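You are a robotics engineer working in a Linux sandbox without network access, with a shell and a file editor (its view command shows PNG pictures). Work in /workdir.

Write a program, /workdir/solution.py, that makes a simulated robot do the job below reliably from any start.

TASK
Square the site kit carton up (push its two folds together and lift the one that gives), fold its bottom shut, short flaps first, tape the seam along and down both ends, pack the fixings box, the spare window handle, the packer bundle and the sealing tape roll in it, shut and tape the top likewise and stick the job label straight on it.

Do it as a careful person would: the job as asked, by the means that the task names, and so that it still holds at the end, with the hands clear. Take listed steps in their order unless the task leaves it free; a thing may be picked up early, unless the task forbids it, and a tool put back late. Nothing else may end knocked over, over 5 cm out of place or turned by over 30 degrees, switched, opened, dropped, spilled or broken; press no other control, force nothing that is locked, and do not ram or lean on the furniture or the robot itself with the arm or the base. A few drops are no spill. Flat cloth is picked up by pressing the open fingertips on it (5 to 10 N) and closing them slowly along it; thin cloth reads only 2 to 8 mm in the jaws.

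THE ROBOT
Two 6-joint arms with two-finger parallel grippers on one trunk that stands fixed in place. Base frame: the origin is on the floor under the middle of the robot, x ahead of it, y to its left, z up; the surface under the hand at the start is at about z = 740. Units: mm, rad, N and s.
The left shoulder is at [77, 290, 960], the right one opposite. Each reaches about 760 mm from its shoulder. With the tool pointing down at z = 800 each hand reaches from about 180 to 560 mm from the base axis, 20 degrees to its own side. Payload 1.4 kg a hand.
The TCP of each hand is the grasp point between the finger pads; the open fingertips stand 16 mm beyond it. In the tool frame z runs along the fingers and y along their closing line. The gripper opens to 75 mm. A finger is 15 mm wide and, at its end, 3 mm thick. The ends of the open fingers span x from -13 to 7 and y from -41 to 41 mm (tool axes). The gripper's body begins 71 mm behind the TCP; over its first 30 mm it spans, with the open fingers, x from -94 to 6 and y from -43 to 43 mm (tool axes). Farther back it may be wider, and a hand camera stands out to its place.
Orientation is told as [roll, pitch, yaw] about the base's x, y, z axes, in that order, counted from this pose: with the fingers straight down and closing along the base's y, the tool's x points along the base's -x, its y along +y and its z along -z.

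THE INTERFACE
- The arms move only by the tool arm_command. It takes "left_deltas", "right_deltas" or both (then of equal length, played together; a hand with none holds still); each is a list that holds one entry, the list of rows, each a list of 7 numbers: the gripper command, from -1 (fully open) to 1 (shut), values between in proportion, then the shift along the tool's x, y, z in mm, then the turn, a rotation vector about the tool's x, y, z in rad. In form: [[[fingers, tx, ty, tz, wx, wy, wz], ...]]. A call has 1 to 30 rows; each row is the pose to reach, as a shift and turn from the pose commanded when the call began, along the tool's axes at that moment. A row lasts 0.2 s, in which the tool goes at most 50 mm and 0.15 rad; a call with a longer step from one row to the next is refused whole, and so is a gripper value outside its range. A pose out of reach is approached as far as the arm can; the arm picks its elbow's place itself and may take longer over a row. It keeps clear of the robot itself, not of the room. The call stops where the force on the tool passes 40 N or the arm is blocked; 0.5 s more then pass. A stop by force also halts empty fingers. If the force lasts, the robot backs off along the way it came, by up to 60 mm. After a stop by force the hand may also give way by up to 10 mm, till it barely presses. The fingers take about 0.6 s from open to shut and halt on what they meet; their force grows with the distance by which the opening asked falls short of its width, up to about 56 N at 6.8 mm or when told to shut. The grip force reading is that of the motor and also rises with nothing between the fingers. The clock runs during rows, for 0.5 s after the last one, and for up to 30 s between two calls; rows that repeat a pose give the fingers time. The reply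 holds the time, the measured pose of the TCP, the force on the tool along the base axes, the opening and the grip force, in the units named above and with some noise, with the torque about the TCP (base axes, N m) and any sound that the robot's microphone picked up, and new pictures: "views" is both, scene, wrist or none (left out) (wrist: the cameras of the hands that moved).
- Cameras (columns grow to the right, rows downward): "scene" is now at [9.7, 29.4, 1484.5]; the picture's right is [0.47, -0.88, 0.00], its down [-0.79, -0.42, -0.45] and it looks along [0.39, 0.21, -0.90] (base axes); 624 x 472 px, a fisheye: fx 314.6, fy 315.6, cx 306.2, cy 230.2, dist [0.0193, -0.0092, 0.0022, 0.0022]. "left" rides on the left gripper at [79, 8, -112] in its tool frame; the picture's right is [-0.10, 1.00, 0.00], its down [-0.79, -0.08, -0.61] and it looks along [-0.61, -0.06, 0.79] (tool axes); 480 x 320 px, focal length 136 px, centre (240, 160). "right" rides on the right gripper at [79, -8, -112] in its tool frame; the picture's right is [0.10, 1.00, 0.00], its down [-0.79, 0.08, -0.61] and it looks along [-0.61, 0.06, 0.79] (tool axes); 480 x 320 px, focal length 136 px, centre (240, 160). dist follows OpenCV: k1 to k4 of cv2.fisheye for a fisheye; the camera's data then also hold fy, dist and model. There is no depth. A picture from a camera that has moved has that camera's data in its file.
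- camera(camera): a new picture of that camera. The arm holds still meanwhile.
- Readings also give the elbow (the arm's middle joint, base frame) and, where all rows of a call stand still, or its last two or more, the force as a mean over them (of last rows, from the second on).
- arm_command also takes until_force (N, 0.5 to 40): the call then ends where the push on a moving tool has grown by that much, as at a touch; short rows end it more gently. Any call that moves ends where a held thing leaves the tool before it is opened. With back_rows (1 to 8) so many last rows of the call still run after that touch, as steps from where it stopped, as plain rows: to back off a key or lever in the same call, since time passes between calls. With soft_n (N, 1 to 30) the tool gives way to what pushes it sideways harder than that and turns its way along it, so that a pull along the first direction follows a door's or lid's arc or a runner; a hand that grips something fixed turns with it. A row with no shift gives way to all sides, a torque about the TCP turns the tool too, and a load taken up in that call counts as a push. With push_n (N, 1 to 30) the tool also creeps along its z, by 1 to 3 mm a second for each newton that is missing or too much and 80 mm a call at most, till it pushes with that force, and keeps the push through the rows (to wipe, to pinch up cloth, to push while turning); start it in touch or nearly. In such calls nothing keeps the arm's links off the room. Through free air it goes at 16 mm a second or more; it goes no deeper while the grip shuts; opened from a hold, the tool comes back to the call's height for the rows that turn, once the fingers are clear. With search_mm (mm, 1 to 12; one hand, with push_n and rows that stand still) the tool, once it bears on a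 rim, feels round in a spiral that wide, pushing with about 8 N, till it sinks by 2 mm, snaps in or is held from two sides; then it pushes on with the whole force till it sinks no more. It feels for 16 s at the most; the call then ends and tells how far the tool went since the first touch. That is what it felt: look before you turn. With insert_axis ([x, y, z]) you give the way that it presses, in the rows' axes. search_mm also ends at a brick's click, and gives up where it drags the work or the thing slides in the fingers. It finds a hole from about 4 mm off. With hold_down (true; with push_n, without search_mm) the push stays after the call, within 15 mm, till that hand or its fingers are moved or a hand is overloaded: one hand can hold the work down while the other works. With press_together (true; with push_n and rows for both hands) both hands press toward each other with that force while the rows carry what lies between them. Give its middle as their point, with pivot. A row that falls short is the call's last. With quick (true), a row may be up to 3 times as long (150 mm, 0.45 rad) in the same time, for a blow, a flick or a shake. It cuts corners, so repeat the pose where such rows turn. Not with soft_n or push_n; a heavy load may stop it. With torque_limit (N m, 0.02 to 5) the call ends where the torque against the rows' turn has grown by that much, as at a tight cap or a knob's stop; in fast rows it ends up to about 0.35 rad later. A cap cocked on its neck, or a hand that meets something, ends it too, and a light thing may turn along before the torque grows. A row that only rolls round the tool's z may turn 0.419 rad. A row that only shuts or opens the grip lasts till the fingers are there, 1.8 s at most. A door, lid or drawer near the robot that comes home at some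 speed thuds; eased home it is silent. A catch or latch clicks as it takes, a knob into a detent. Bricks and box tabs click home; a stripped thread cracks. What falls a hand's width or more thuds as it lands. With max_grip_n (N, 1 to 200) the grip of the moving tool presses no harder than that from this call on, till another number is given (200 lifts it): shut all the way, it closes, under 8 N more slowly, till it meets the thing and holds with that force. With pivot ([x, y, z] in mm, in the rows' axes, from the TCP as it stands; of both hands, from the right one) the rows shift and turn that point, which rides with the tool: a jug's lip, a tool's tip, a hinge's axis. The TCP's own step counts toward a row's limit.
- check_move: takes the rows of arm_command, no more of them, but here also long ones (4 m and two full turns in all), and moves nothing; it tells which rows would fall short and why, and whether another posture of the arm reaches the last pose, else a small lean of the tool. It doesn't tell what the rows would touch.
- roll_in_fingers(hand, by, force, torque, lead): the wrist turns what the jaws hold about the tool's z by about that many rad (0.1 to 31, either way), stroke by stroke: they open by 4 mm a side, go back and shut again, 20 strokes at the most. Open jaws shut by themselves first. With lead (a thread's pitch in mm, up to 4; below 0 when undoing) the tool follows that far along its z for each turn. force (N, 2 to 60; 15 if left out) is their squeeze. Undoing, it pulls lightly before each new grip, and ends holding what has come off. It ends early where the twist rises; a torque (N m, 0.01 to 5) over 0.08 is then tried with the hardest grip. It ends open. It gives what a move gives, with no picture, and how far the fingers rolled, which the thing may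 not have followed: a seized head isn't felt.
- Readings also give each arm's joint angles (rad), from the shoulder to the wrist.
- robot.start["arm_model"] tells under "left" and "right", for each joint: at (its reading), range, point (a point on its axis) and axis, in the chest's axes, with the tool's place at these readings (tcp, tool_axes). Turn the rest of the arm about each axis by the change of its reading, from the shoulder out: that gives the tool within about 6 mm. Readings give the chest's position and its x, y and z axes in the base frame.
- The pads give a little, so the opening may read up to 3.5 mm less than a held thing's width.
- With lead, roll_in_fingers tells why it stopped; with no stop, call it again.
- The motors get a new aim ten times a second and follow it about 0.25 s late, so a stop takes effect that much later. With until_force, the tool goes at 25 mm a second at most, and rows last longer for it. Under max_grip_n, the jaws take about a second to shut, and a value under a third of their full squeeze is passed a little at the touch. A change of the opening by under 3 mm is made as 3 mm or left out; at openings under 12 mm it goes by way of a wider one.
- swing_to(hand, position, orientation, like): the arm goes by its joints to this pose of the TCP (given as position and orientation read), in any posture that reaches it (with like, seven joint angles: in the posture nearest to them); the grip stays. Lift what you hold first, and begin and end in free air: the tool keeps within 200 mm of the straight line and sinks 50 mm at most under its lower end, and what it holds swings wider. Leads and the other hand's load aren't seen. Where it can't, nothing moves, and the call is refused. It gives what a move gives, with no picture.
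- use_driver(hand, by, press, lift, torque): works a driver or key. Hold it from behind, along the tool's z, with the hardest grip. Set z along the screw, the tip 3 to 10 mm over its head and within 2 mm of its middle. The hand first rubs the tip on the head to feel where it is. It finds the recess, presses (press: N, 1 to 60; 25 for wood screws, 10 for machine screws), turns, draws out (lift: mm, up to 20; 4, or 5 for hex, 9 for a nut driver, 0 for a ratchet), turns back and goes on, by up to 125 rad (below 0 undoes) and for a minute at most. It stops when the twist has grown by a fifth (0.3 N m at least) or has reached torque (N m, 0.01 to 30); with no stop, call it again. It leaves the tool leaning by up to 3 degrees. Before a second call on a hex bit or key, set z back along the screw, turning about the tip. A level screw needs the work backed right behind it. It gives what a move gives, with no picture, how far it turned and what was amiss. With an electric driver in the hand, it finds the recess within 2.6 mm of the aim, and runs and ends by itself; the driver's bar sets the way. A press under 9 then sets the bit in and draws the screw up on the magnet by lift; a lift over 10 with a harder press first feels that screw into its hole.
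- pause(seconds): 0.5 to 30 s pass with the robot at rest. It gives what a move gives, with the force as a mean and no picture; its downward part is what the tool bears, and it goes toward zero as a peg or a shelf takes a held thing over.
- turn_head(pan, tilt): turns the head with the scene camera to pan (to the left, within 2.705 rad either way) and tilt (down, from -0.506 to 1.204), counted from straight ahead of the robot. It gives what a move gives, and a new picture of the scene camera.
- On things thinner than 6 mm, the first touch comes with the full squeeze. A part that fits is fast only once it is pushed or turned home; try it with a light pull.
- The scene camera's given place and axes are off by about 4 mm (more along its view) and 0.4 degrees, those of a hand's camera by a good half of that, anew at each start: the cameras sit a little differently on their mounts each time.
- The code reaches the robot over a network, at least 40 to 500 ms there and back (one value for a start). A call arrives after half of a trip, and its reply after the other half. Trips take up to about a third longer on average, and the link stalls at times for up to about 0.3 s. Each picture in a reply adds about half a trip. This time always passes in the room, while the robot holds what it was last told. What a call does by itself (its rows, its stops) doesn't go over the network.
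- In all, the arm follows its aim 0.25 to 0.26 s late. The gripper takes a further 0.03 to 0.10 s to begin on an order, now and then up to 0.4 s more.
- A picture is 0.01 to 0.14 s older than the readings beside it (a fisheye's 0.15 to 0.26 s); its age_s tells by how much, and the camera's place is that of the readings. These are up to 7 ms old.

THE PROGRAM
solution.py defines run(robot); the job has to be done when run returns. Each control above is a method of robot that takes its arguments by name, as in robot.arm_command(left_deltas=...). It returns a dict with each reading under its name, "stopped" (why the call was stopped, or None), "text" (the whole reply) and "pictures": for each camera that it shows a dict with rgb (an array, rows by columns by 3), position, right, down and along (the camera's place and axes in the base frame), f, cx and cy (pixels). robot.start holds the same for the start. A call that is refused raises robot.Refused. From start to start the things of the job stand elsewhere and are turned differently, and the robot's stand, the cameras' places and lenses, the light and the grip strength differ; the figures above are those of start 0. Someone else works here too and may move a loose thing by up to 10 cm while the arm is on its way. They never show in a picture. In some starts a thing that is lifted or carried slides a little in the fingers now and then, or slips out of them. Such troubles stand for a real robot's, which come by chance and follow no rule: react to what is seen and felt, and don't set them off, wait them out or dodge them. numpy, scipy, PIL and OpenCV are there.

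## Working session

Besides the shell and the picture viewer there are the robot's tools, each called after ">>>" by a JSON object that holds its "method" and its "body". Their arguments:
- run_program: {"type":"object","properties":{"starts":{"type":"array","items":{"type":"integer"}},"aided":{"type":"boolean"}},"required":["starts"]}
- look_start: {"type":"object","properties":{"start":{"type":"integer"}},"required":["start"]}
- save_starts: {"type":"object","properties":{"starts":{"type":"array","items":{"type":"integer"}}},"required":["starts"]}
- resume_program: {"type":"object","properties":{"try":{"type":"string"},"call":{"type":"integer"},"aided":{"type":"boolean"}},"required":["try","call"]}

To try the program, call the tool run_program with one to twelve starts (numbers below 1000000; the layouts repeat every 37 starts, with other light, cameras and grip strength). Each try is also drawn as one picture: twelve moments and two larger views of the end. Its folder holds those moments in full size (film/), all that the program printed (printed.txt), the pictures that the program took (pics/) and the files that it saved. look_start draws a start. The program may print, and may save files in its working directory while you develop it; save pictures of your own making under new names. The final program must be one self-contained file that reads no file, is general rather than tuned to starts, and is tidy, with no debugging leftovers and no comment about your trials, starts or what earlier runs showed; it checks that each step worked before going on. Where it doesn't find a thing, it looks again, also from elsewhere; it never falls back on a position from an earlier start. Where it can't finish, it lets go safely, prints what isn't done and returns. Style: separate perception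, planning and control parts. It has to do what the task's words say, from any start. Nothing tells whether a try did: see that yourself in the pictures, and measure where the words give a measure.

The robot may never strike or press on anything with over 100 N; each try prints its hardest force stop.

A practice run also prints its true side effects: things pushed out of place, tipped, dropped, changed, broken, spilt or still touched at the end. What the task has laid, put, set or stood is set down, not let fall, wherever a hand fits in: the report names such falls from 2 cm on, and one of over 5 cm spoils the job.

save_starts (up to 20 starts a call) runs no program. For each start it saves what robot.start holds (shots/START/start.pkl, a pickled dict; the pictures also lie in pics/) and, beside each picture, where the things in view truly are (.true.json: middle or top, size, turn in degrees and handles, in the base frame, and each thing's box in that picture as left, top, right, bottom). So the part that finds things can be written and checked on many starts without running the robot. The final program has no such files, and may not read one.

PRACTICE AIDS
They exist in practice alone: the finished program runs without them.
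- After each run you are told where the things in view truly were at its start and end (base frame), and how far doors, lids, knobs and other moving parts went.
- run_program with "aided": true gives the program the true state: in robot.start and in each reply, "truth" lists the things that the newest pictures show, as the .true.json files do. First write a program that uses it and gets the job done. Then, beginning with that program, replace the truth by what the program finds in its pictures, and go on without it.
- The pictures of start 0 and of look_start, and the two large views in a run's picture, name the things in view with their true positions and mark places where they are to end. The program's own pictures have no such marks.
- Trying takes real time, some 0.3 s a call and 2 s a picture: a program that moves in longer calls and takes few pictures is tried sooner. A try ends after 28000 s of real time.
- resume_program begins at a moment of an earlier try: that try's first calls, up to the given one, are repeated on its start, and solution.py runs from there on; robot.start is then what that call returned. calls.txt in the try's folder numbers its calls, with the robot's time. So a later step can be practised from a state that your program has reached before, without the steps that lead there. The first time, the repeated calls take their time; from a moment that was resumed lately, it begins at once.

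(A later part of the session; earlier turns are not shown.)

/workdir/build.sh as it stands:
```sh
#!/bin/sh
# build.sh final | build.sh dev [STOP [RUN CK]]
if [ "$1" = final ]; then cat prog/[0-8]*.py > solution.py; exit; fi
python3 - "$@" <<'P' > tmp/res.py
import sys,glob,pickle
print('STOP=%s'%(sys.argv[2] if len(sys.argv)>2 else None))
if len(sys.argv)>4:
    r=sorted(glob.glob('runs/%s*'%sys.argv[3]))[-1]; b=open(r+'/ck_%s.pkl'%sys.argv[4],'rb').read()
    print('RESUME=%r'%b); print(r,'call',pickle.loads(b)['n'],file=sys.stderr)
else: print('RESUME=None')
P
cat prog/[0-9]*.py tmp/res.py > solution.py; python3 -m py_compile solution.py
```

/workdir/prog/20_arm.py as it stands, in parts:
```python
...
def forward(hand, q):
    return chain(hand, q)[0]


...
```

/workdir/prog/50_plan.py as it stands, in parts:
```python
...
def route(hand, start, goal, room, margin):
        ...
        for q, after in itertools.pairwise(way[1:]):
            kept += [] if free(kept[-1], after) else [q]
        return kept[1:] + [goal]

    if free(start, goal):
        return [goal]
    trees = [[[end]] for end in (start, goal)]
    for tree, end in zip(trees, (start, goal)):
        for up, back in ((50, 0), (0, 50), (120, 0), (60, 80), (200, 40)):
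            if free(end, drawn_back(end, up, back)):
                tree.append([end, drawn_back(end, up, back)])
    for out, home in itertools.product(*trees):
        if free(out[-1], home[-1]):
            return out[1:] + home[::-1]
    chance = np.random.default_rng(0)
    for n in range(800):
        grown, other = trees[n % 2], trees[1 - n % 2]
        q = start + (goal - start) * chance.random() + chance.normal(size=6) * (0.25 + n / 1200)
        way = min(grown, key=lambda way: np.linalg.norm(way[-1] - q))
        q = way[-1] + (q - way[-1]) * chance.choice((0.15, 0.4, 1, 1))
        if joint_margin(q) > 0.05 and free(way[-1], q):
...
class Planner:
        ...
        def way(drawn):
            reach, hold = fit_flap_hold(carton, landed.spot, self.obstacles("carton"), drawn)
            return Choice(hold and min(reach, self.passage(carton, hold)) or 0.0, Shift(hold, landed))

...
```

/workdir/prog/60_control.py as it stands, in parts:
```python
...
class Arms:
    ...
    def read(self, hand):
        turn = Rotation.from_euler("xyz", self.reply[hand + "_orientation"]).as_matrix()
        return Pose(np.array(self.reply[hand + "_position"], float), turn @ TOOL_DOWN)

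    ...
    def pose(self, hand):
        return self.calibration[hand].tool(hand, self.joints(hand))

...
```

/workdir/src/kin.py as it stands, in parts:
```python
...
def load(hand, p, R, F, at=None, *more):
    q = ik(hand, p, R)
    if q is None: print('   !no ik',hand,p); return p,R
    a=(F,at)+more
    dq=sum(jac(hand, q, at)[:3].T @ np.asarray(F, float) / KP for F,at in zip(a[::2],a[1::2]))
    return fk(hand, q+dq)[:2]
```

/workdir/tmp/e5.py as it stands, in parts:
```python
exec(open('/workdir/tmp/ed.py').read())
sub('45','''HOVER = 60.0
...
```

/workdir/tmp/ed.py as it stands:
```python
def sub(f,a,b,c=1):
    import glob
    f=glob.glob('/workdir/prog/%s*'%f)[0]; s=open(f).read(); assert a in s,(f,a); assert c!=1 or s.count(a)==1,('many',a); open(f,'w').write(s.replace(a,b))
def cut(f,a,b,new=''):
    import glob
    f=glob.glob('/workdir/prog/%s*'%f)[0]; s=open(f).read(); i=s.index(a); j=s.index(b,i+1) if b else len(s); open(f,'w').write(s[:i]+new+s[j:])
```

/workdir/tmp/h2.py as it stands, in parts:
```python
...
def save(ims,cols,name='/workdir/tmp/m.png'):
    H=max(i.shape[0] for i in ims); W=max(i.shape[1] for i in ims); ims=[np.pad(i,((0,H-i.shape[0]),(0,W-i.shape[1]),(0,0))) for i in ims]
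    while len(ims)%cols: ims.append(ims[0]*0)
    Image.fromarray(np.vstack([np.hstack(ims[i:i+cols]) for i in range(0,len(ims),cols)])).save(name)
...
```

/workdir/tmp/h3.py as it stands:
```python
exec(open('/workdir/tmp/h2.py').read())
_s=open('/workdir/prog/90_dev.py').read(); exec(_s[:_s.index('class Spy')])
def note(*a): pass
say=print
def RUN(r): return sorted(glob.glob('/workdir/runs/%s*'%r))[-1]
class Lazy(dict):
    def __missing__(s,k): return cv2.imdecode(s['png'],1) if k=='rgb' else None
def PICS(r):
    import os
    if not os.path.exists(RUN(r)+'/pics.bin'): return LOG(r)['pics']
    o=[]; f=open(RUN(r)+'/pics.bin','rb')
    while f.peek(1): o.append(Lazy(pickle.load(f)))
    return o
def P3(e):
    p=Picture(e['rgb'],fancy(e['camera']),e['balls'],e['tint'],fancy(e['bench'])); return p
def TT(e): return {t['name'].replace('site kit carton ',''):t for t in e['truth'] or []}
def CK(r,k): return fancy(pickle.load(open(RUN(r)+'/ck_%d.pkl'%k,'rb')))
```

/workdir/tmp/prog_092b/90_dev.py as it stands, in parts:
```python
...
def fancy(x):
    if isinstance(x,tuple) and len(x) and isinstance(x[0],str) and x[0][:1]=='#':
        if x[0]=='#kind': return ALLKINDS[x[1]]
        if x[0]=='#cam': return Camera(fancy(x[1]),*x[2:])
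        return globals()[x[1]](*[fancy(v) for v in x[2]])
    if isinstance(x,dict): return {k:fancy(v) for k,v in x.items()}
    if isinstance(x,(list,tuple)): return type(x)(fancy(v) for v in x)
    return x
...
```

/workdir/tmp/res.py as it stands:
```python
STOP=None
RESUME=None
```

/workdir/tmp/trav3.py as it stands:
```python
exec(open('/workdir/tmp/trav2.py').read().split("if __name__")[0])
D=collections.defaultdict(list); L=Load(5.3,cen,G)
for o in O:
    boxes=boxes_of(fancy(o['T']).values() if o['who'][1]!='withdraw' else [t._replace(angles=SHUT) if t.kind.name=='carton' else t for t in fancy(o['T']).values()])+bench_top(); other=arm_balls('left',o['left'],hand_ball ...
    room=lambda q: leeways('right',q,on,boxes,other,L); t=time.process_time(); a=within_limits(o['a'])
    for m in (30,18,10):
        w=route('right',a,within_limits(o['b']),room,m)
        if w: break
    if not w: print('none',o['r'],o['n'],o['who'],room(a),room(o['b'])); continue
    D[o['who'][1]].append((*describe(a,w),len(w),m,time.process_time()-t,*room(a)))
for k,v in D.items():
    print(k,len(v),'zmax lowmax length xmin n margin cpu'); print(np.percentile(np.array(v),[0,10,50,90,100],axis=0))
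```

```bash
cd /workdir; cat > tmp/e6.py <<'E'
exec(open('/workdir/tmp/ed.py').read())
sub('50','''    for out, home in itertools.product(*trees):
''','''    for out, home in sorted(itertools.product(*trees), key=lambda pair: max(forward(hand, way[-1]).p[2] for way in pair)):
''')
sub('50','((50, 0), (0, 50), (120, 0), (60, 80), (200, 40))','((50, 0), (0, 50), (120, 0), (60, 80), (170, 20), (210, 40))')
E
python3 tmp/e6.py;  OMP_NUM_THREADS=1 python3 tmp/pth.py; OMP_NUM_THREADS=1 python3 tmp/trav3.py | tail -12
```

```text
margin n cpu ease gap0 gap1 mingap zmax
fixings box
[[  30.    3.    0.    3.   46.   27.   27. 1050.]
 [  30.    3.    0.    5.   48.   27.   27. 1054.]
 [  30.    3.    0.    5.   60.   30.   30. 1064.]]
window handle
[[  30.    3.    0.    4.   13.   27.   27. 1047.]
 [  30.    3.    0.    4.   50.   28.   28. 1053.]
 [  30.    5.    0.    4.   52.   29.   29. 1061.]]
packer bundle
[[  30.    3.    0.    7.   47.   20.   20. 1041.]
 [  30.    3.    0.    7.   54.   21.   21. 1042.]
 [  30.    3.    0.    8.   60.   22.   22. 1042.]]
sealing tape roll
[[  30.    3.    0.    4.   60.   34.   34. 1055.]
 [  30.    3.    0.    4.   60.   35.   35. 1055.]
 [  30.    3.    0.    5.   60.   37.   37. 1116.]]
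run_the_gun_over 68 zmax lowmax length xmin n margin cpu
[[1071.  120.  394.  364.    1.   30.    0.   43.  151.  214.  397.   42.  394.]
 [1074.  123.  489.  376.    1.   30.    0.   46.  186.  260.  408.   51.  397.]
 [1143.  194.  558.  428.    1.   30.    0.   48.  195.  325.  417.   53.  400.]
 [1149.  199.  751.  466.    1.   30.    0.   51.  205.  393.  432.   54.  402.]
 [1179.  258.  846.  506.    5.   30.    1.   55.  211.  483.  466.   55.  406.]]
withdraw 64 zmax lowmax length xmin n margin cpu
[[1021.  113.  468.  126.    1.   18.    0.    4.  -29.  190.  -25.   24.   80.]
 [1056.  147.  882.  168.    2.   30.    0.   23.  -19.  284.   13.   34.  140.]
 [1119.  213. 1060.  211.    3.   30.    0.   36.   13.  310.   75.   42.  163.]
 [1170.  254. 1174.  250.    5.   30.    1.   55.   42.  406.  168.   64.  234.]
 [1487.  623. 1292.  477.    5.   30.    2.   74.  210.  542.  401.   66.  238.]]
```

```bash
cd /workdir; cat > tmp/fg.py <<'E'
exec(open('/workdir/tmp/h3.py').read())
ims=[]
for r,c in (('082_start357',None),('084_start411',None),('092_start526',(505,-565))):
    P=[e for e in PICS(r) if e['cam']=='scene'][-6:]
    e=P[0]
    for e in P[-3:]:
        print(r,e['n'],fancy(e['camera']).pose.R[:,2].round(2))
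    e=P[-1]; ims.append(e['rgb'])
save(ims,3)
E
python3 tmp/fg.py; for r in 082_start357 084_start411 092_start526; do tail -5 runs/$r/printed.txt | cut -c1-200; done; cat shots/0/pics/*scene*.true.json | python3 -c "
import json,sys
for t in json.load(sys.stdin):
    if 'gun' in t['name']: print(t)"
```

```text
082_start357 366 [ 0.5 -0.1 -0.9]
082_start357 368 [ 0.5  0.1 -0.9]
082_start357 370 [ 0.4 -0.3 -0.9]
084_start411 784 [ 0.5 -0.1 -0.9]
084_start411 786 [ 0.5  0.1 -0.9]
084_start411 788 [ 0.4 -0.3 -0.9]
092_start526 1124 [ 0.5 -0.1 -0.9]
092_start526 1126 [ 0.5  0.1 -0.9]
092_start526 1128 [ 0.4 -0.3 -0.9]
#356 TROUBLE the tape gun is not seen
#363 TROUBLE the tape gun is not seen
#370 TROUBLE the tape gun is not seen
#370 FAILED in 6 tape the bottom Trouble('the tape gun is not seen')
  File "solution.py", line 2960, in attempt
#768 TROUBLE stopped in row 8 (right hand): the held thing left the tool; the commanded pose is now the measured one
#781 TROUBLE the tape gun is not seen
#788 TROUBLE the tape gun is not seen
#788 FAILED in 14 tape the top Trouble('the tape gun is not seen')
  File "solution.py", line 3026, in attempt
#1114 TROUBLE the tape gun is not seen
#1121 TROUBLE the tape gun is not seen
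#1128 TROUBLE the tape gun is not seen
#1128 FAILED in 18 put the tape gun back Trouble('the tape gun is not seen')
  File "solution.py", line 3134, in attemptTraceback (most recent call last):
  File "<string>", line 4, in <module>
    if 'gun' in t['name']: print(t)
                ~^^^^^^^^
TypeError: string indices must be integers, not 'str'
```

View /workdir/tmp/m.png

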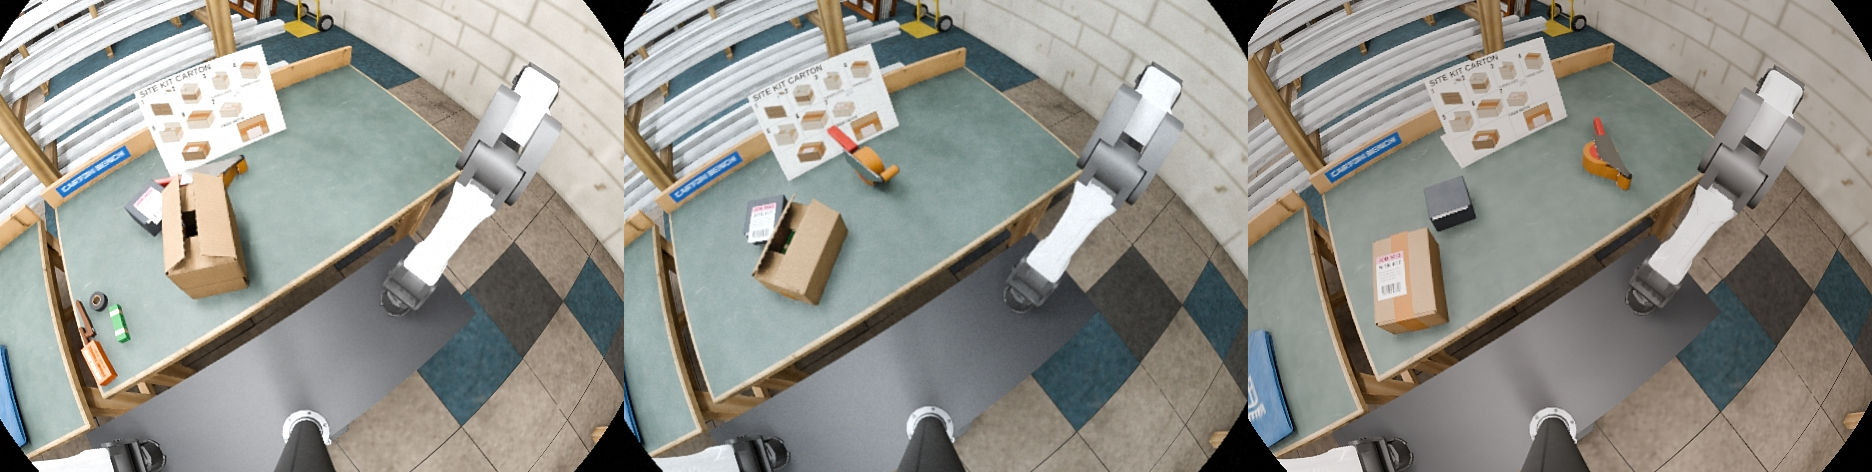

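```bash
cd /workdir; ./build.sh dev && cp -r prog tmp/prog_093 && python3 -m pyflakes solution.py 2>/dev/null | head
```

```text
(no output)
```

>>> {"method": "run_program", "body": {"starts": [559,563,570,572,576,579,580,583,585,586,587,590]}}

```text
start 559: the program ran to its end; ended at 2079 s after 899 calls; force stops 0; side effects: none; picture: runs/093_start559/film.png
truly, at the start (base frame, mm): fixings box middle [346.0, 26.0, 756.0], turned 19.0 degrees; site kit carton inside top [485.0, -124.0, 818.0], turned -83.0 degrees; spare window handle middle [453.0, 103.0, 749.0], turned -98.0 degrees; packer bundle middle [586.0, 239.0, 752.0], turned -13.0 degrees; sealing tape roll middle [355.0, 289.0, 750.0], turned 1.0 degrees; job label middle [600.0, 111.0, 815.0], turned -115.0 degrees; site kit carton front bottom flap middle [441.0, -130.0, 742.0], turned to 0.0 degrees (shut 90.0, open 0.0); site kit carton left bottom flap middle [441.0, -94.0, 748.0], turned to 0.0 degrees (shut 90.0, open 0.0); site kit carton back bottom flap middle [459.0, -278.0, 751.0], turned to 0.0 degrees (shut 90.0, open 0.0); site kit carton left wall middle [523.0, -84.0, 748.0], turned to 2.0 degrees (shut 90.0, open 0.0); site kit carton back wall middle [545.0, -268.0, 751.0], turned to 178.0 degrees (shut 90.0, open 0.0); site kit carton left top flap middle [605.0, -75.0, 748.0], turned to 0.0 degrees (shut 90.0, open 0.0); site kit carton back top flap middle [631.0, -258.0, 751.0], turned to 0.0 degrees (shut 90.0, open 0.0); label feeder middle [624.0, 100.0, 777.0], turned -115.0 degrees; red tape gun middle [433.0, -556.0, 769.0], turned 12.0 degrees
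truly, at the end (base frame, mm): site kit carton middle [412.0, -107.0, 790.0], turned 157.0 degrees; sealing tape roll middle [442.0, -60.0, 789.0], turned -22.0 degrees; job label middle [455.0, -8.0, 840.0], turned -114.0 degrees; red tape gun middle [431.0, -554.0, 769.0], turned 12.0 degrees
truly, parts that move: site kit carton front bottom flap turns from 90 (shut) to 0 (open) degrees: 0 at the start, -1.4 to 90.3 on the way, 90 at the end; site kit carton left bottom flap turns from 90 (shut) to 0 (open) degrees: 0 at the start, 0 to 143.7 on the way, 89.7 at the end; site kit carton back bottom flap turns from 90 (shut) to 0 (open) degrees: 0 at the start, -9.7 to 90.3 on the way, 90 at the end; site kit carton left wall turns from 90 (shut) to 0 (open) degrees: 2 at the start, 2 to 135 on the way, 89.5 at the end; site kit carton back wall turns from 90 (shut) to 0 (open) degrees: 178 at the start, 45 to 178 on the way, 90.6 at the end; site kit carton left top flap turns from 90 (shut) to 0 (open) degrees: 0 at the start, 0 to 144.2 on the way, 89.9 at the end; site kit carton back top flap turns from 90 (shut) to 0 (open) degrees: 0 at the start, -0.4 to 90.2 on the way, 90.2 at the end; site kit carton front top flap turns from 90 (shut) to 0 (open) degrees: 0 at the start, -1.6 to 90.3 on the way, 90.1 at the end
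#899 ended after 18 put the tape gun back

start 563: the program ran to its end; ended at 2543 s after 1050 calls; force stops 0; side effects: site gun is still touched; picture: runs/093_start563/film.png
truly, at the start (base frame, mm): site kit carton middle [397.0, -279.0, 742.0], turned -66.0 degrees; fixings box middle [409.0, -76.0, 756.0], turned -4.0 degrees; site kit carton inside top [359.0, -296.0, 818.0], turned -66.0 degrees; spare window handle middle [449.0, 60.0, 749.0], turned 95.0 degrees; packer bundle middle [594.0, 82.0, 752.0], turned -109.0 degrees; sealing tape roll middle [363.0, 79.0, 750.0], turned -78.0 degrees; job label middle [550.0, -71.0, 815.0], turned -103.0 degrees; site kit carton left bottom flap middle [308.0, -280.0, 748.0], turned to 0.0 degrees (shut 90.0, open 0.0); site kit carton front bottom flap middle [318.0, -314.0, 742.0], turned to 0.0 degrees (shut 90.0, open 0.0); site kit carton left wall middle [383.0, -247.0, 748.0], turned to 2.0 degrees (shut 90.0, open 0.0); site kit carton left top flap middle [459.0, -214.0, 748.0], turned to 0.0 degrees (shut 90.0, open 0.0); site kit carton front top flap middle [477.0, -244.0, 742.0], turned to 0.0 degrees (shut 90.0, open 0.0); site kit carton back bottom flap middle [379.0, -451.0, 751.0], turned to 0.0 degrees (shut 90.0, open 0.0); site kit carton back wall middle [458.0, -416.0, 751.0], turned to 178.0 degrees (shut 90.0, open 0.0); site kit carton back top flap middle [537.0, -382.0, 751.0], turned to 0.0 degrees (shut 90.0, open 0.0); label feeder middle [575.0, -76.0, 777.0], turned -103.0 degrees
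truly, at the end (base frame, mm): site kit carton middle [379.0, 51.0, 790.0], turned 161.0 degrees; site kit carton inside top [404.0, 123.0, 748.0], turned 161.0 degrees; sealing tape roll middle [413.0, 98.0, 789.0], turned -97.0 degrees; job label middle [550.0, -71.0, 815.0], turned -103.0 degrees; site kit carton back top flap middle [416.0, 161.0, 838.0], turned to 89.5 degrees (shut 90.0, open 0.0); site kit carton front top flap middle [391.0, 87.0, 838.0], turned to 89.9 degrees (shut 90.0, open 0.0); site kit carton right top flap middle [334.0, 149.0, 834.0], turned to 89.7 degrees (shut 90.0, open 0.0); red tape gun middle [557.0, 63.0, 988.0], turned -63.0 degrees; site kit carton left top flap middle [473.0, 99.0, 834.0], turned to 89.7 degrees (shut 90.0, open 0.0); site kit carton back wall middle [428.0, 197.0, 790.0], turned to 90.7 degrees (shut 90.0, open 0.0); site kit carton right wall middle [298.0, 161.0, 790.0], turned to 89.3 degrees (shut 90.0, open 0.0); label feeder middle [575.0, -76.0, 777.0], turned -103.0 degrees
truly, parts that move: site kit carton left bottom flap turns from 90 (shut) to 0 (open) degrees: 0 at the start, 0 to 145.8 on the way, 89.7 at the end; site kit carton front bottom flap turns from 90 (shut) to 0 (open) degrees: 0 at the start, -0.1 to 90.3 on the way, 90.1 at the end; site kit carton left wall turns from 90 (shut) to 0 (open) degrees: 2 at the start, 2 to 133.8 on the way, 87.4 at the end; site kit carton left top flap turns from 90 (shut) to 0 (open) degrees: 0 at the start, 0 to 144.2 on the way, 89.7 at the end; site kit carton front top flap turns from 90 (shut) to 0 (open) degrees: 0 at the start, -1.8 to 90.3 on the way, 89.9 at the end; site kit carton back bottom flap turns from 90 (shut) to 0 (open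) degrees: 0 at the start, -6.1 to 90.3 on the way, 90 at the end; site kit carton back wall turns from 90 (shut) to 0 (open) degrees: 178 at the start, 46.2 to 178 on the way, 90.7 at the end; site kit carton back top flap turns from 90 (shut) to 0 (open) degrees: 0 at the start, -0.2 to 89.6 on the way, 89.5 at the end
#787 TROUBLE stopped in row 10 (right hand): the arm was blocked; the commanded pose is now the measured one
#876 TROUBLE stopped in row 10 (right hand): the arm was blocked; the commanded pose is now the measured one
#963 TROUBLE stopped in row 10 (right hand): the arm was blocked; the commanded pose is now the measured one
#1050 TROUBLE stopped in row 10 (right hand): the arm was blocked; the commanded pose is now the measured one
#1050 FAILED in 14 tape the top Trouble('stopped in row 10 (right hand): the arm was blocked; the commanded pose is now the measured one')
  File "solution.py", line 3166, in attempt

start 570: the program ran to its end; ended at 2423 s after 1000 calls; force stops 0; side effects: none; picture: runs/093_start570/film.png
truly, at the start (base frame, mm): site kit carton middle [523.0, -206.0, 742.0], turned -98.0 degrees; fixings box middle [602.0, -21.0, 756.0], turned -34.0 degrees; site kit carton inside top [482.0, -200.0, 818.0], turned -98.0 degrees; spare window handle middle [582.0, 172.0, 749.0], turned 98.0 degrees; packer bundle middle [460.0, 80.0, 752.0], turned -176.0 degrees; sealing tape roll middle [412.0, 233.0, 750.0], turned -54.0 degrees; job label middle [720.0, 67.0, 815.0], turned -84.0 degrees; site kit carton left bottom flap middle [446.0, -160.0, 748.0], turned to 0.0 degrees (shut 90.0, open 0.0); site kit carton front bottom flap middle [438.0, -194.0, 742.0], turned to 0.0 degrees (shut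 90.0, open 0.0); site kit carton back bottom flap middle [417.0, -343.0, 751.0], turned to 0.0 degrees (shut 90.0, open 0.0); site kit carton left wall middle [528.0, -171.0, 748.0], turned to 2.0 degrees (shut 90.0, open 0.0); site kit carton back wall middle [502.0, -355.0, 751.0], turned to 178.0 degrees (shut 90.0, open 0.0); site kit carton left top flap middle [610.0, -183.0, 748.0], turned to 0.0 degrees (shut 90.0, open 0.0); site kit carton back top flap middle [588.0, -367.0, 751.0], turned to 0.0 degrees (shut 90.0, open 0.0)
truly, at the end (base frame, mm): site kit carton middle [426.0, -111.0, 790.0], turned 160.0 degrees; sealing tape roll middle [455.0, -60.0, 789.0], turned 127.0 degrees; job label middle [460.0, -6.0, 840.0], turned -112.0 degrees
truly, parts that move: site kit carton left bottom flap turns from 90 (shut) to 0 (open) degrees: 0 at the start, 0 to 139.9 on the way, 89.7 at the end; site kit carton front bottom flap turns from 90 (shut) to 0 (open) degrees: 0 at the start, -2.4 to 90.3 on the way, 90 at the end; site kit carton back bottom flap turns from 90 (shut) to 0 (open) degrees: 0 at the start, -7.8 to 90 on the way, 89.9 at the end; site kit carton left wall turns from 90 (shut) to 0 (open) degrees: 2 at the start, 2 to 135 on the way, 89 at the end; site kit carton back wall turns from 90 (shut) to 0 (open) degrees: 178 at the start, 45 to 178 on the way, 90.6 at the end; site kit carton left top flap turns from 90 (shut) to 0 (open) degrees: 0 at the start, -10.4 to 142.2 on the way, 87.2 at the end; site kit carton back top flap turns from 90 (shut) to 0 (open) degrees: 0 at the start, 0 to 89.9 on the way, 89.9 at the end; site kit carton front top flap turns from 90 (shut) to 0 (open) degrees: 0 at the start, -1 to 90.3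 on the way, 90 at the end
#1000 ended after 18 put the tape gun back

start 572: the program ran to its end; ended at 2253 s after 966 calls; force stops 0; side effects: none; picture: runs/093_start572/film.png
truly, at the start (base frame, mm): fixings box middle [417.0, 210.0, 756.0], turned -91.0 degrees; site kit carton inside top [488.0, -125.0, 818.0], turned -90.0 degrees; spare window handle middle [568.0, 223.0, 749.0], turned 34.0 degrees; packer bundle middle [736.0, 14.0, 752.0], turned 155.0 degrees; sealing tape roll middle [606.0, 68.0, 750.0], turned -92.0 degrees; job label middle [710.0, 130.0, 815.0], turned -90.0 degrees; site kit carton left bottom flap middle [448.0, -90.0, 748.0], turned to 0.0 degrees (shut 90.0, open 0.0); site kit carton front bottom flap middle [444.0, -125.0, 742.0], turned to 0.0 degrees (shut 90.0, open 0.0); site kit carton back bottom flap middle [444.0, -275.0, 751.0], turned to 0.0 degrees (shut 90.0, open 0.0); site kit carton left wall middle [530.0, -90.0, 748.0], turned to 2.0 degrees (shut 90.0, open 0.0); site kit carton back wall middle [530.0, -275.0, 751.0], turned to 178.0 degrees (shut 90.0, open 0.0); site kit carton left top flap middle [612.0, -90.0, 748.0], turned to 0.0 degrees (shut 90.0, open 0.0); site kit carton back top flap middle [616.0, -275.0, 751.0], turned to 0.0 degrees (shut 90.0, open 0.0); label feeder middle [736.0, 130.0, 777.0], turned -90.0 degrees
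truly, at the end (base frame, mm): site kit carton middle [422.0, -130.0, 790.0], turned 158.0 degrees; sealing tape roll middle [443.0, -77.0, 789.0], turned -174.0 degrees; job label middle [458.0, -30.0, 840.0], turned -111.0 degrees
truly, parts that move: site kit carton left bottom flap turns from 90 (shut) to 0 (open) degrees: 0 at the start, 0 to 146.4 on the way, 89.7 at the end; site kit carton front bottom flap turns from 90 (shut) to 0 (open) degrees: 0 at the start, -2.4 to 90.4 on the way, 90 at the end; site kit carton back bottom flap turns from 90 (shut) to 0 (open) degrees: 0 at the start, -6.8 to 90 on the way, 89.9 at the end; site kit carton left wall turns from 90 (shut) to 0 (open) degrees: 2 at the start, 2 to 135 on the way, 88 at the end; site kit carton back wall turns from 90 (shut) to 0 (open) degrees: 178 at the start, 45 to 178 on the way, 90.5 at the end; site kit carton left top flap turns from 90 (shut) to 0 (open) degrees: 0 at the start, 0 to 144.2 on the way, 87.5 at the end; site kit carton back top flap turns from 90 (shut) to 0 (open) degrees: 0 at the start, -1 to 89.6 on the way, 89.6 at the end; site kit carton front top flap turns from 90 (shut) to 0 (open) degrees: 0 at the start, -0.8 to 90.3 on the way, 90 at the end
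#35 TROUBLE the fixings box has been moved
#116 TROUBLE the packer bundle has been moved
#966 ended after 18 put the tape gun back

start 576: the program ran to its end; ended at 870 s after 387 calls; force stops 0; side effects: none; picture: runs/093_start576/film.png
truly, at the start (base frame, mm): site kit carton middle [420.0, -67.0, 742.0], turned -81.0 degrees; fixings box middle [409.0, 126.0, 756.0], turned -31.0 degrees; site kit carton inside top [379.0, -74.0, 818.0], turned -81.0 degrees; spare window handle middle [473.0, 331.0, 749.0], turned -150.0 degrees; packer bundle middle [291.0, 136.0, 752.0], turned -106.0 degrees; sealing tape roll middle [281.0, 337.0, 750.0], turned -82.0 degrees; job label middle [567.0, 182.0, 815.0], turned -75.0 degrees; site kit carton left bottom flap middle [334.0, -45.0, 748.0], turned to 0.0 degrees (shut 90.0, open 0.0); site kit carton front bottom flap middle [335.0, -81.0, 742.0], turned to 0.0 degrees (shut 90.0, open 0.0); site kit carton left wall middle [415.0, -33.0, 748.0], turned to 2.0 degrees (shut 90.0, open 0.0); site kit carton back bottom flap middle [358.0, -229.0, 751.0], turned to 0.0 degrees (shut 90.0, open 0.0); site kit carton left top flap middle [496.0, -20.0, 748.0], turned to 0.0 degrees (shut 90.0, open 0.0); site kit carton back wall middle [443.0, -215.0, 751.0], turned to 178.0 degrees (shut 90.0, open 0.0); site kit carton front top flap middle [506.0, -54.0, 742.0], turned to 0.0 degrees (shut 90.0, open 0.0); label feeder middle [592.0, 189.0, 777.0], turned -75.0 degrees; site kit carton back top flap middle [529.0, -202.0, 751.0], turned to 0.0 degrees (shut 90.0, open 0.0)
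truly, at the end (base frame, mm): site kit carton middle [394.0, -121.0, 864.0], turned -19.0 degrees; fixings box middle [387.0, 396.0, 756.0], turned 8.0 degrees; site kit carton inside top [419.0, -49.0, 906.0], turned -19.0 degrees; spare window handle middle [291.0, 273.0, 749.0], turned -4.0 degrees; packer bundle middle [425.0, 257.0, 752.0], turned -3.0 degrees; sealing tape roll middle [281.0, 337.0, 750.0], turned -82.0 degrees; job label middle [567.0, 182.0, 815.0], turned -75.0 degrees
truly, parts that move: site kit carton left bottom flap turns from 90 (shut) to 0 (open) degrees: 0 at the start, 0 to 148.4 on the way, 90 at the end; site kit carton front bottom flap turns from 90 (shut) to 0 (open) degrees: 0 at the start, -1.6 to 90.3 on the way, 53.2 at the end; site kit carton left wall turns from 90 (shut) to 0 (open) degrees: 2 at the start, 2 to 135 on the way, 87.4 at the end; site kit carton back bottom flap turns from 90 (shut) to 0 (open) degrees: 0 at the start, -10 to 90.1 on the way, 52.8 at the end; site kit carton left top flap turns from 90 (shut) to 0 (open) degrees: 0 at the start, 0 to 1.3 on the way, 1.2 at the end; site kit carton back wall turns from 90 (shut) to 0 (open) degrees: 178 at the start, 45 to 178 on the way, 92.6 at the end; site kit carton front top flap turns from 90 (shut) to 0 (open) degrees: 0 at the start, -0.1 to 5.1 on the way, 0.1 at the end; site kit carton back top flap turns from 90 (shut) to 0 (open) degrees: 0 at the start, 0 to 2.5 on the way, 2 at the end
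#67 TROUBLE stopped in row 4 (left hand): the held thing left the tool; the commanded pose is now the measured one
#341 TROUBLE stopped in row 13 (right hand): the held thing left the tool; the commanded pose is now the measured one
#359 TROUBLE the tape gun is not seen
#373 TROUBLE the tape gun is not seen
#387 TROUBLE the tape gun is not seen
#387 FAILED in 6 tape the bottom Trouble('the tape gun is not seen')
  File "solution.py", line 3166, in attempt

start 579: the program ran to its end; ended at 2056 s after 924 calls; force stops 0; side effects: none; picture: runs/093_start579/film.png
truly, at the start (base frame, mm): fixings box middle [340.0, 43.0, 756.0], turned 2.0 degrees; site kit carton inside top [468.0, -187.0, 818.0], turned -79.0 degrees; spare window handle middle [470.0, 42.0, 749.0], turned -65.0 degrees; packer bundle middle [404.0, 283.0, 752.0], turned 176.0 degrees; sealing tape roll middle [388.0, 173.0, 750.0], turned 147.0 degrees; job label middle [635.0, 47.0, 815.0], turned -68.0 degrees; site kit carton left bottom flap middle [421.0, -160.0, 748.0], turned to 0.0 degrees (shut 90.0, open 0.0); site kit carton front bottom flap middle [425.0, -195.0, 742.0], turned to 0.0 degrees (shut 90.0, open 0.0); site kit carton left wall middle [502.0, -144.0, 748.0], turned to 2.0 degrees (shut 90.0, open 0.0); site kit carton back bottom flap middle [454.0, -342.0, 751.0], turned to 0.0 degrees (shut 90.0, open 0.0); site kit carton left top flap middle [583.0, -128.0, 748.0], turned to 0.0 degrees (shut 90.0, open 0.0); site kit carton back wall middle [539.0, -325.0, 751.0], turned to 178.0 degrees (shut 90.0, open 0.0); site kit carton back top flap middle [623.0, -308.0, 751.0], turned to 0.0 degrees (shut 90.0, open 0.0); label feeder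 middle [659.0, 57.0, 777.0], turned -68.0 degrees
truly, at the end (base frame, mm): site kit carton middle [379.0, -146.0, 790.0], turned 155.0 degrees; sealing tape roll middle [411.0, -100.0, 789.0], turned 121.0 degrees; job label middle [427.0, -45.0, 840.0], turned -117.0 degrees
truly, parts that move: site kit carton left bottom flap turns from 90 (shut) to 0 (open) degrees: 0 at the start, 0 to 149.9 on the way, 89.7 at the end; site kit carton front bottom flap turns from 90 (shut) to 0 (open) degrees: 0 at the start, -0.6 to 90.4 on the way, 90.1 at the end; site kit carton left wall turns from 90 (shut) to 0 (open) degrees: 2 at the start, 2 to 135 on the way, 89.7 at the end; site kit carton back bottom flap turns from 90 (shut) to 0 (open) degrees: 0 at the start, -7.9 to 89.9 on the way, 89.9 at the end; site kit carton left top flap turns from 90 (shut) to 0 (open) degrees: 0 at the start, -11.2 to 144.2 on the way, 87.5 at the end; site kit carton back wall turns from 90 (shut) to 0 (open) degrees: 178 at the start, 45 to 178 on the way, 90.3 at the end; site kit carton back top flap turns from 90 (shut) to 0 (open) degrees: 0 at the start, -0.2 to 89.9 on the way, 89.9 at the end; site kit carton front top flap turns from 90 (shut) to 0 (open) degrees: 0 at the start, -0.2 to 90.3 on the way, 90.1 at the end
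#924 ended after 18 put the tape gun back

start 580: the program ran to its end; ended at 2435 s after 936 calls; force stops 0; side effects: none; picture: runs/093_start580/film.png
truly, at the start (base frame, mm): fixings box middle [394.0, -49.0, 756.0], turned -75.0 degrees; site kit carton inside top [388.0, -225.0, 818.0], turned -90.0 degrees; spare window handle middle [614.0, 134.0, 749.0], turned 4.0 degrees; packer bundle middle [505.0, -9.0, 752.0], turned -147.0 degrees; sealing tape roll middle [490.0, 152.0, 750.0], turned 75.0 degrees; job label middle [610.0, 30.0, 815.0], turned -90.0 degrees; site kit carton left bottom flap middle [348.0, -190.0, 748.0], turned to 0.0 degrees (shut 90.0, open 0.0); site kit carton front bottom flap middle [344.0, -225.0, 742.0], turned to 0.0 degrees (shut 90.0, open 0.0); site kit carton left wall middle [430.0, -190.0, 748.0], turned to 2.0 degrees (shut 90.0, open 0.0); site kit carton back bottom flap middle [344.0, -375.0, 751.0], turned to 0.0 degrees (shut 90.0, open 0.0); site kit carton back wall middle [430.0, -375.0, 751.0], turned to 178.0 degrees (shut 90.0, open 0.0); site kit carton left top flap middle [512.0, -190.0, 748.0], turned to 0.0 degrees (shut 90.0, open 0.0); site kit carton front top flap middle [516.0, -225.0, 742.0], turned to 0.0 degrees (shut 90.0, open 0.0); site kit carton back top flap middle [516.0, -375.0, 751.0], turned to 0.0 degrees (shut 90.0, open 0.0); label feeder middle [636.0, 30.0, 777.0], turned -90.0 degrees
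truly, at the end (base frame, mm): sealing tape roll middle [451.0, -125.0, 789.0], turned 52.0 degrees; job label middle [464.0, -71.0, 841.0], turned -114.0 degrees; red tape gun middle [451.0, -624.0, 769.0], turned -1.0 degrees
truly, parts that move: site kit carton left bottom flap turns from 90 (shut) to 0 (open) degrees: 0 at the start, 0 to 149 on the way, 89.7 at the end; site kit carton front bottom flap turns from 90 (shut) to 0 (open) degrees: 0 at the start, -0.1 to 90.3 on the way, 89.8 at the end; site kit carton left wall turns from 90 (shut) to 0 (open) degrees: 2 at the start, 2 to 135 on the way, 87.5 at the end; site kit carton back bottom flap turns from 90 (shut) to 0 (open) degrees: 0 at the start, -7.9 to 89.8 on the way, 89.8 at the end; site kit carton back wall turns from 90 (shut) to 0 (open) degrees: 178 at the start, 45 to 178 on the way, 91.6 at the end; site kit carton left top flap turns from 90 (shut) to 0 (open) degrees: 0 at the start, -1 to 140.5 on the way, 88 at the end; site kit carton front top flap turns from 90 (shut) to 0 (open) degrees: 0 at the start, 0 to 90.3 on the way, 90 at the end; site kit carton back top flap turns from 90 (shut) to 0 (open) degrees: 0 at the start, -0.3 to 89.4 on the way, 89.4 at the end
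#936 ended after 18 put the tape gun back

start 583: the program ran to its end; ended at 2163 s after 988 calls; force stops 0; side effects: none; picture: runs/093_start583/film.png
truly, at the start (base frame, mm): fixings box middle [412.0, -11.0, 756.0], turned 13.0 degrees; site kit carton inside top [431.0, -185.0, 818.0], turned -128.0 degrees; spare window handle middle [592.0, 187.0, 749.0], turned 28.0 degrees; packer bundle middle [449.0, 184.0, 752.0], turned 68.0 degrees; sealing tape roll middle [348.0, 73.0, 750.0], turned -93.0 degrees; job label middle [580.0, 21.0, 815.0], turned -94.0 degrees; site kit carton back bottom flap middle [303.0, -276.0, 751.0], turned to 0.0 degrees (shut 90.0, open 0.0); site kit carton front bottom flap middle [396.0, -158.0, 742.0], turned to 0.0 degrees (shut 90.0, open 0.0); site kit carton left bottom flap middle [421.0, -133.0, 748.0], turned to 0.0 degrees (shut 90.0, open 0.0); site kit carton back wall middle [371.0, -329.0, 751.0], turned to 178.0 degrees (shut 90.0, open 0.0); site kit carton left wall middle [485.0, -184.0, 748.0], turned to 2.0 degrees (shut 90.0, open 0.0); site kit carton back top flap middle [439.0, -382.0, 751.0], turned to 0.0 degrees (shut 90.0, open 0.0); site kit carton left top flap middle [550.0, -235.0, 748.0], turned to 0.0 degrees (shut 90.0, open 0.0); label feeder middle [606.0, 20.0, 777.0], turned -94.0 degrees
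truly, at the end (base frame, mm): sealing tape roll middle [422.0, -123.0, 789.0], turned -116.0 degrees; job label middle [437.0, -74.0, 840.0], turned -116.0 degrees; red tape gun middle [447.0, -622.0, 769.0], turned 27.0 degrees
truly, parts that move: site kit carton back bottom flap turns from 90 (shut) to 0 (open) degrees: 0 at the start, -8.3 to 90.3 on the way, 90 at the end; site kit carton front bottom flap turns from 90 (shut) to 0 (open) degrees: 0 at the start, -0.6 to 90.4 on the way, 90 at the end; site kit carton left bottom flap turns from 90 (shut) to 0 (open) degrees: 0 at the start, 0 to 150 on the way, 89.7 at the end; site kit carton back wall turns from 90 (shut) to 0 (open) degrees: 178 at the start, 45 to 178 on the way, 90.6 at the end; site kit carton left wall turns from 90 (shut) to 0 (open) degrees: 2 at the start, 2 to 135 on the way, 87.5 at the end; site kit carton back top flap turns from 90 (shut) to 0 (open) degrees: 0 at the start, -1.3 to 90.2 on the way, 90.2 at the end; site kit carton left top flap turns from 90 (shut) to 0 (open) degrees: 0 at the start, -0.5 to 144.2 on the way, 89.9 at the end; site kit carton right bottom flap turns from 90 (shut) to 0 (open) degrees: -0 at the start, -0 to 149.6 on the way, 89.7 at the end
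#988 ended after 18 put the tape gun back

start 585: the program ran to its end; ended at 2179 s after 984 calls; force stops 0; side effects: none; picture: runs/093_start585/film.png
truly, at the start (base frame, mm): fixings box middle [410.0, 75.0, 756.0], turned -6.0 degrees; site kit carton inside top [508.0, -74.0, 818.0], turned -116.0 degrees; spare window handle middle [502.0, 243.0, 749.0], turned 173.0 degrees; packer bundle middle [427.0, 175.0, 752.0], turned -3.0 degrees; sealing tape roll middle [541.0, 153.0, 750.0], turned 43.0 degrees; job label middle [690.0, 172.0, 815.0], turned -94.0 degrees; site kit carton back bottom flap middle [403.0, -190.0, 751.0], turned to 0.0 degrees (shut 90.0, open 0.0); site kit carton right bottom flap middle [392.0, -224.0, 744.0], turned to -0.0 degrees (shut 90.0, open 0.0); site kit carton front bottom flap middle [468.0, -55.0, 742.0], turned to 0.0 degrees (shut 90.0, open 0.0); site kit carton left bottom flap middle [487.0, -25.0, 748.0], turned to 0.0 degrees (shut 90.0, open 0.0); site kit carton back wall middle [481.0, -228.0, 751.0], turned to 178.0 degrees (shut 90.0, open 0.0); site kit carton left wall middle [561.0, -61.0, 748.0], turned to 2.0 degrees (shut 90.0, open 0.0); site kit carton back top flap middle [559.0, -265.0, 751.0], turned to 0.0 degrees (shut 90.0, open 0.0)
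truly, at the end (base frame, mm): site kit carton middle [410.0, -117.0, 790.0], turned 162.0 degrees; fixings box middle [421.0, -68.0, 763.0], turned -15.0 degrees; sealing tape roll middle [433.0, -63.0, 789.0], turned -55.0 degrees; job label middle [441.0, -12.0, 840.0], turned -108.0 degrees
truly, parts that move: site kit carton back bottom flap turns from 90 (shut) to 0 (open) degrees: 0 at the start, -7.1 to 90.2 on the way, 90 at the end; site kit carton right bottom flap turns from 90 (shut) to 0 (open) degrees: -0 at the start, -0 to 148.2 on the way, 89.7 at the end; site kit carton front bottom flap turns from 90 (shut) to 0 (open) degrees: 0 at the start, -0.5 to 90.3 on the way, 90.1 at the end; site kit carton left bottom flap turns from 90 (shut) to 0 (open) degrees: 0 at the start, 0 to 148.2 on the way, 89.7 at the end; site kit carton back wall turns from 90 (shut) to 0 (open) degrees: 178 at the start, 45 to 178 on the way, 90.5 at the end; site kit carton left wall turns from 90 (shut) to 0 (open) degrees: 2 at the start, 2 to 135 on the way, 87.6 at the end; site kit carton back top flap turns from 90 (shut) to 0 (open) degrees: 0 at the start, 0 to 90.1 on the way, 90.1 at the end; site kit carton left top flap turns from 90 (shut) to 0 (open) degrees: 0 at the start, 0 to 144.2 on the way, 89.8 at the end
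#984 ended after 18 put the tape gun back

start 586: the program ran to its end; ended at 2363 s after 1030 calls; force stops 0; side effects: none; picture: runs/093_start586/film.png
truly, at the start (base frame, mm): fixings box middle [289.0, 47.0, 756.0], turned -141.0 degrees; site kit carton inside top [387.0, -312.0, 818.0], turned 7.0 degrees; spare window handle middle [406.0, 17.0, 749.0], turned -105.0 degrees; packer bundle middle [365.0, 251.0, 752.0], turned -37.0 degrees; sealing tape roll middle [484.0, 147.0, 750.0], turned -176.0 degrees; job label middle [545.0, 13.0, 815.0], turned -91.0 degrees; site kit carton left wall middle [348.0, -274.0, 748.0], turned to 2.0 degrees (shut 90.0, open 0.0); site kit carton left top flap middle [338.0, -192.0, 748.0], turned to 0.0 degrees (shut 90.0, open 0.0); site kit carton front top flap middle [373.0, -184.0, 742.0], turned to 0.0 degrees (shut 90.0, open 0.0); site kit carton left bottom flap middle [357.0, -356.0, 748.0], turned to 0.0 degrees (shut 90.0, open 0.0); site kit carton front bottom flap middle [392.0, -356.0, 742.0], turned to 0.0 degrees (shut 90.0, open 0.0); site kit carton back wall middle [531.0, -253.0, 751.0], turned to 178.0 degrees (shut 90.0, open 0.0); site kit carton back top flap middle [522.0, -167.0, 751.0], turned to 0.0 degrees (shut 90.0, open 0.0); site kit carton back bottom flap middle [541.0, -339.0, 751.0], turned to 0.0 degrees (shut 90.0, open 0.0); site kit carton right top flap middle [557.0, -167.0, 744.0], turned to -0.0 degrees (shut 90.0, open 0.0); red tape gun middle [474.0, -513.0, 769.0], turned 22.0 degrees
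truly, at the end (base frame, mm): sealing tape roll middle [427.0, -137.0, 788.0], turned 165.0 degrees; job label middle [440.0, -83.0, 840.0], turned -114.0 degrees
truly, parts that move: site kit carton left wall turns from 90 (shut) to 0 (open) degrees: 2 at the start, 2 to 135 on the way, 88.1 at the end; site kit carton left top flap turns from 90 (shut) to 0 (open) degrees: 0 at the start, -15.7 to 135.4 on the way, 89.8 at the end; site kit carton front top flap turns from 90 (shut) to 0 (open) degrees: 0 at the start, 0 to 90.3 on the way, 90.1 at the end; site kit carton left bottom flap turns from 90 (shut) to 0 (open) degrees: 0 at the start, 0 to 144.4 on the way, 89.7 at the end; site kit carton front bottom flap turns from 90 (shut) to 0 (open) degrees: 0 at the start, 0 to 90.3 on the way, 90 at the end; site kit carton back wall turns from 90 (shut) to 0 (open) degrees: 178 at the start, 45 to 178 on the way, 90 at the end; site kit carton back top flap turns from 90 (shut) to 0 (open) degrees: 0 at the start, -0.4 to 90.1 on the way, 90.1 at the end; site kit carton back bottom flap turns from 90 (shut) to 0 (open) degrees: 0 at the start, -8.1 to 90 on the way, 90 at the end
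#57 TROUBLE the window handle has been moved
#1030 ended after 18 put the tape gun back

start 587: the program ran to its end; ended at 2397 s after 1004 calls; force stops 0; side effects: none; picture: runs/093_start587/film.png
truly, at the start (base frame, mm): site kit carton middle [480.0, -275.0, 742.0], turned -90.0 degrees; fixings box middle [364.0, -96.0, 756.0], turned -55.0 degrees; site kit carton inside top [438.0, -275.0, 818.0], turned -90.0 degrees; spare window handle middle [568.0, 81.0, 749.0], turned -89.0 degrees; packer bundle middle [670.0, -123.0, 752.0], turned 2.0 degrees; sealing tape roll middle [416.0, 151.0, 750.0], turned 18.0 degrees; job label middle [660.0, -20.0, 815.0], turned -90.0 degrees; site kit carton left bottom flap middle [398.0, -240.0, 748.0], turned to 0.0 degrees (shut 90.0, open 0.0); site kit carton front bottom flap middle [394.0, -275.0, 742.0], turned to 0.0 degrees (shut 90.0, open 0.0); site kit carton left wall middle [480.0, -240.0, 748.0], turned to 2.0 degrees (shut 90.0, open 0.0); site kit carton back bottom flap middle [394.0, -425.0, 751.0], turned to 0.0 degrees (shut 90.0, open 0.0); site kit carton back wall middle [480.0, -425.0, 751.0], turned to 178.0 degrees (shut 90.0, open 0.0); site kit carton left top flap middle [562.0, -240.0, 748.0], turned to 0.0 degrees (shut 90.0, open 0.0); site kit carton back top flap middle [566.0, -425.0, 751.0], turned to 0.0 degrees (shut 90.0, open 0.0)
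truly, at the end (base frame, mm): site kit carton middle [408.0, -135.0, 790.0], turned 162.0 degrees; sealing tape roll middle [430.0, -80.0, 789.0], turned 0.0 degrees; job label middle [442.0, -31.0, 840.0], turned -110.0 degrees
truly, parts that move: site kit carton left bottom flap turns from 90 (shut) to 0 (open) degrees: 0 at the start, 0 to 147.6 on the way, 89.7 at the end; site kit carton front bottom flap turns from 90 (shut) to 0 (open) degrees: 0 at the start, -1.4 to 90.3 on the way, 90 at the end; site kit carton left wall turns from 90 (shut) to 0 (open) degrees: 2 at the start, 2 to 134.5 on the way, 87.5 at the end; site kit carton back bottom flap turns from 90 (shut) to 0 (open) degrees: 0 at the start, -8.9 to 90 on the way, 90 at the end; site kit carton back wall turns from 90 (shut) to 0 (open) degrees: 178 at the start, 45.5 to 178 on the way, 90.4 at the end; site kit carton left top flap turns from 90 (shut) to 0 (open) degrees: 0 at the start, 0 to 141.5 on the way, 89.7 at the end; site kit carton back top flap turns from 90 (shut) to 0 (open) degrees: 0 at the start, -0.5 to 89.8 on the way, 89.8 at the end; site kit carton front top flap turns from 90 (shut) to 0 (open) degrees: 0 at the start, -0.9 to 90.3 on the way, 90 at the end
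#90 TROUBLE the packer bundle is not in the jaws
#100 TROUBLE the packer bundle has been moved
#1004 ended after 18 put the tape gun back

start 590: the program ran to its end; ended at 2393 s after 999 calls; force stops 1, the hardest at 40 N; side effects: none; picture: runs/093_start590/film.png
truly, at the start (base frame, mm): site kit carton middle [472.0, -229.0, 742.0], turned -84.0 degrees; fixings box middle [257.0, -43.0, 756.0], turned 49.0 degrees; site kit carton inside top [430.0, -234.0, 818.0], turned -84.0 degrees; spare window handle middle [475.0, 5.0, 749.0], turned -101.0 degrees; packer bundle middle [390.0, 11.0, 752.0], turned -75.0 degrees; sealing tape roll middle [311.0, 131.0, 750.0], turned 166.0 degrees; job label middle [599.0, 43.0, 815.0], turned -57.0 degrees; site kit carton left bottom flap middle [387.0, -203.0, 748.0], turned to 0.0 degrees (shut 90.0, open 0.0); site kit carton front bottom flap middle [386.0, -238.0, 742.0], turned to 0.0 degrees (shut 90.0, open 0.0); site kit carton left wall middle [469.0, -195.0, 748.0], turned to 2.0 degrees (shut 90.0, open 0.0); site kit carton back bottom flap middle [401.0, -387.0, 751.0], turned to 0.0 degrees (shut 90.0, open 0.0); site kit carton back wall middle [487.0, -379.0, 751.0], turned to 178.0 degrees (shut 90.0, open 0.0); site kit carton left top flap middle [551.0, -186.0, 748.0], turned to 0.0 degrees (shut 90.0, open 0.0); site kit carton back top flap middle [573.0, -370.0, 751.0], turned to 0.0 degrees (shut 90.0, open 0.0); red tape gun middle [391.0, -570.0, 769.0], turned 5.0 degrees
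truly, at the end (base frame, mm): site kit carton middle [352.0, -228.0, 790.0], turned 155.0 degrees; fixings box middle [354.0, -191.0, 763.0], turned -18.0 degrees; spare window handle middle [364.0, -131.0, 756.0], turned -20.0 degrees; sealing tape roll middle [382.0, -178.0, 789.0], turned 144.0 degrees; job label middle [406.0, -127.0, 840.0], turned -118.0 degrees; red tape gun middle [392.0, -574.0, 769.0], turned 5.0 degrees
truly, parts that move: site kit carton left bottom flap turns from 90 (shut) to 0 (open) degrees: 0 at the start, 0 to 149.9 on the way, 89.7 at the end; site kit carton front bottom flap turns from 90 (shut) to 0 (open) degrees: 0 at the start, -1.3 to 90.4 on the way, 89.9 at the end; site kit carton left wall turns from 90 (shut) to 0 (open) degrees: 2 at the start, 2 to 135 on the way, 89.6 at the end; site kit carton back bottom flap turns from 90 (shut) to 0 (open) degrees: 0 at the start, -8.5 to 89.8 on the way, 89.8 at the end; site kit carton back wall turns from 90 (shut) to 0 (open) degrees: 178 at the start, 45 to 178 on the way, 90.4 at the end; site kit carton left top flap turns from 90 (shut) to 0 (open) degrees: 0 at the start, -1.3 to 143.4 on the way, 89.7 at the end; site kit carton back top flap turns from 90 (shut) to 0 (open) degrees: 0 at the start, -0.8 to 89.6 on the way, 89.6 at the end; site kit carton front top flap turns from 90 (shut) to 0 (open) degrees: 0 at the start, 0 to 90.3 on the way, 90 at the end
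#153 TROUBLE stopped in row 19 (right hand): the force on the tool passed its limit at 40 N (the readings are from after the stop); the commanded pose is now the measured one
#999 ended after 18 put the tape gun back
```

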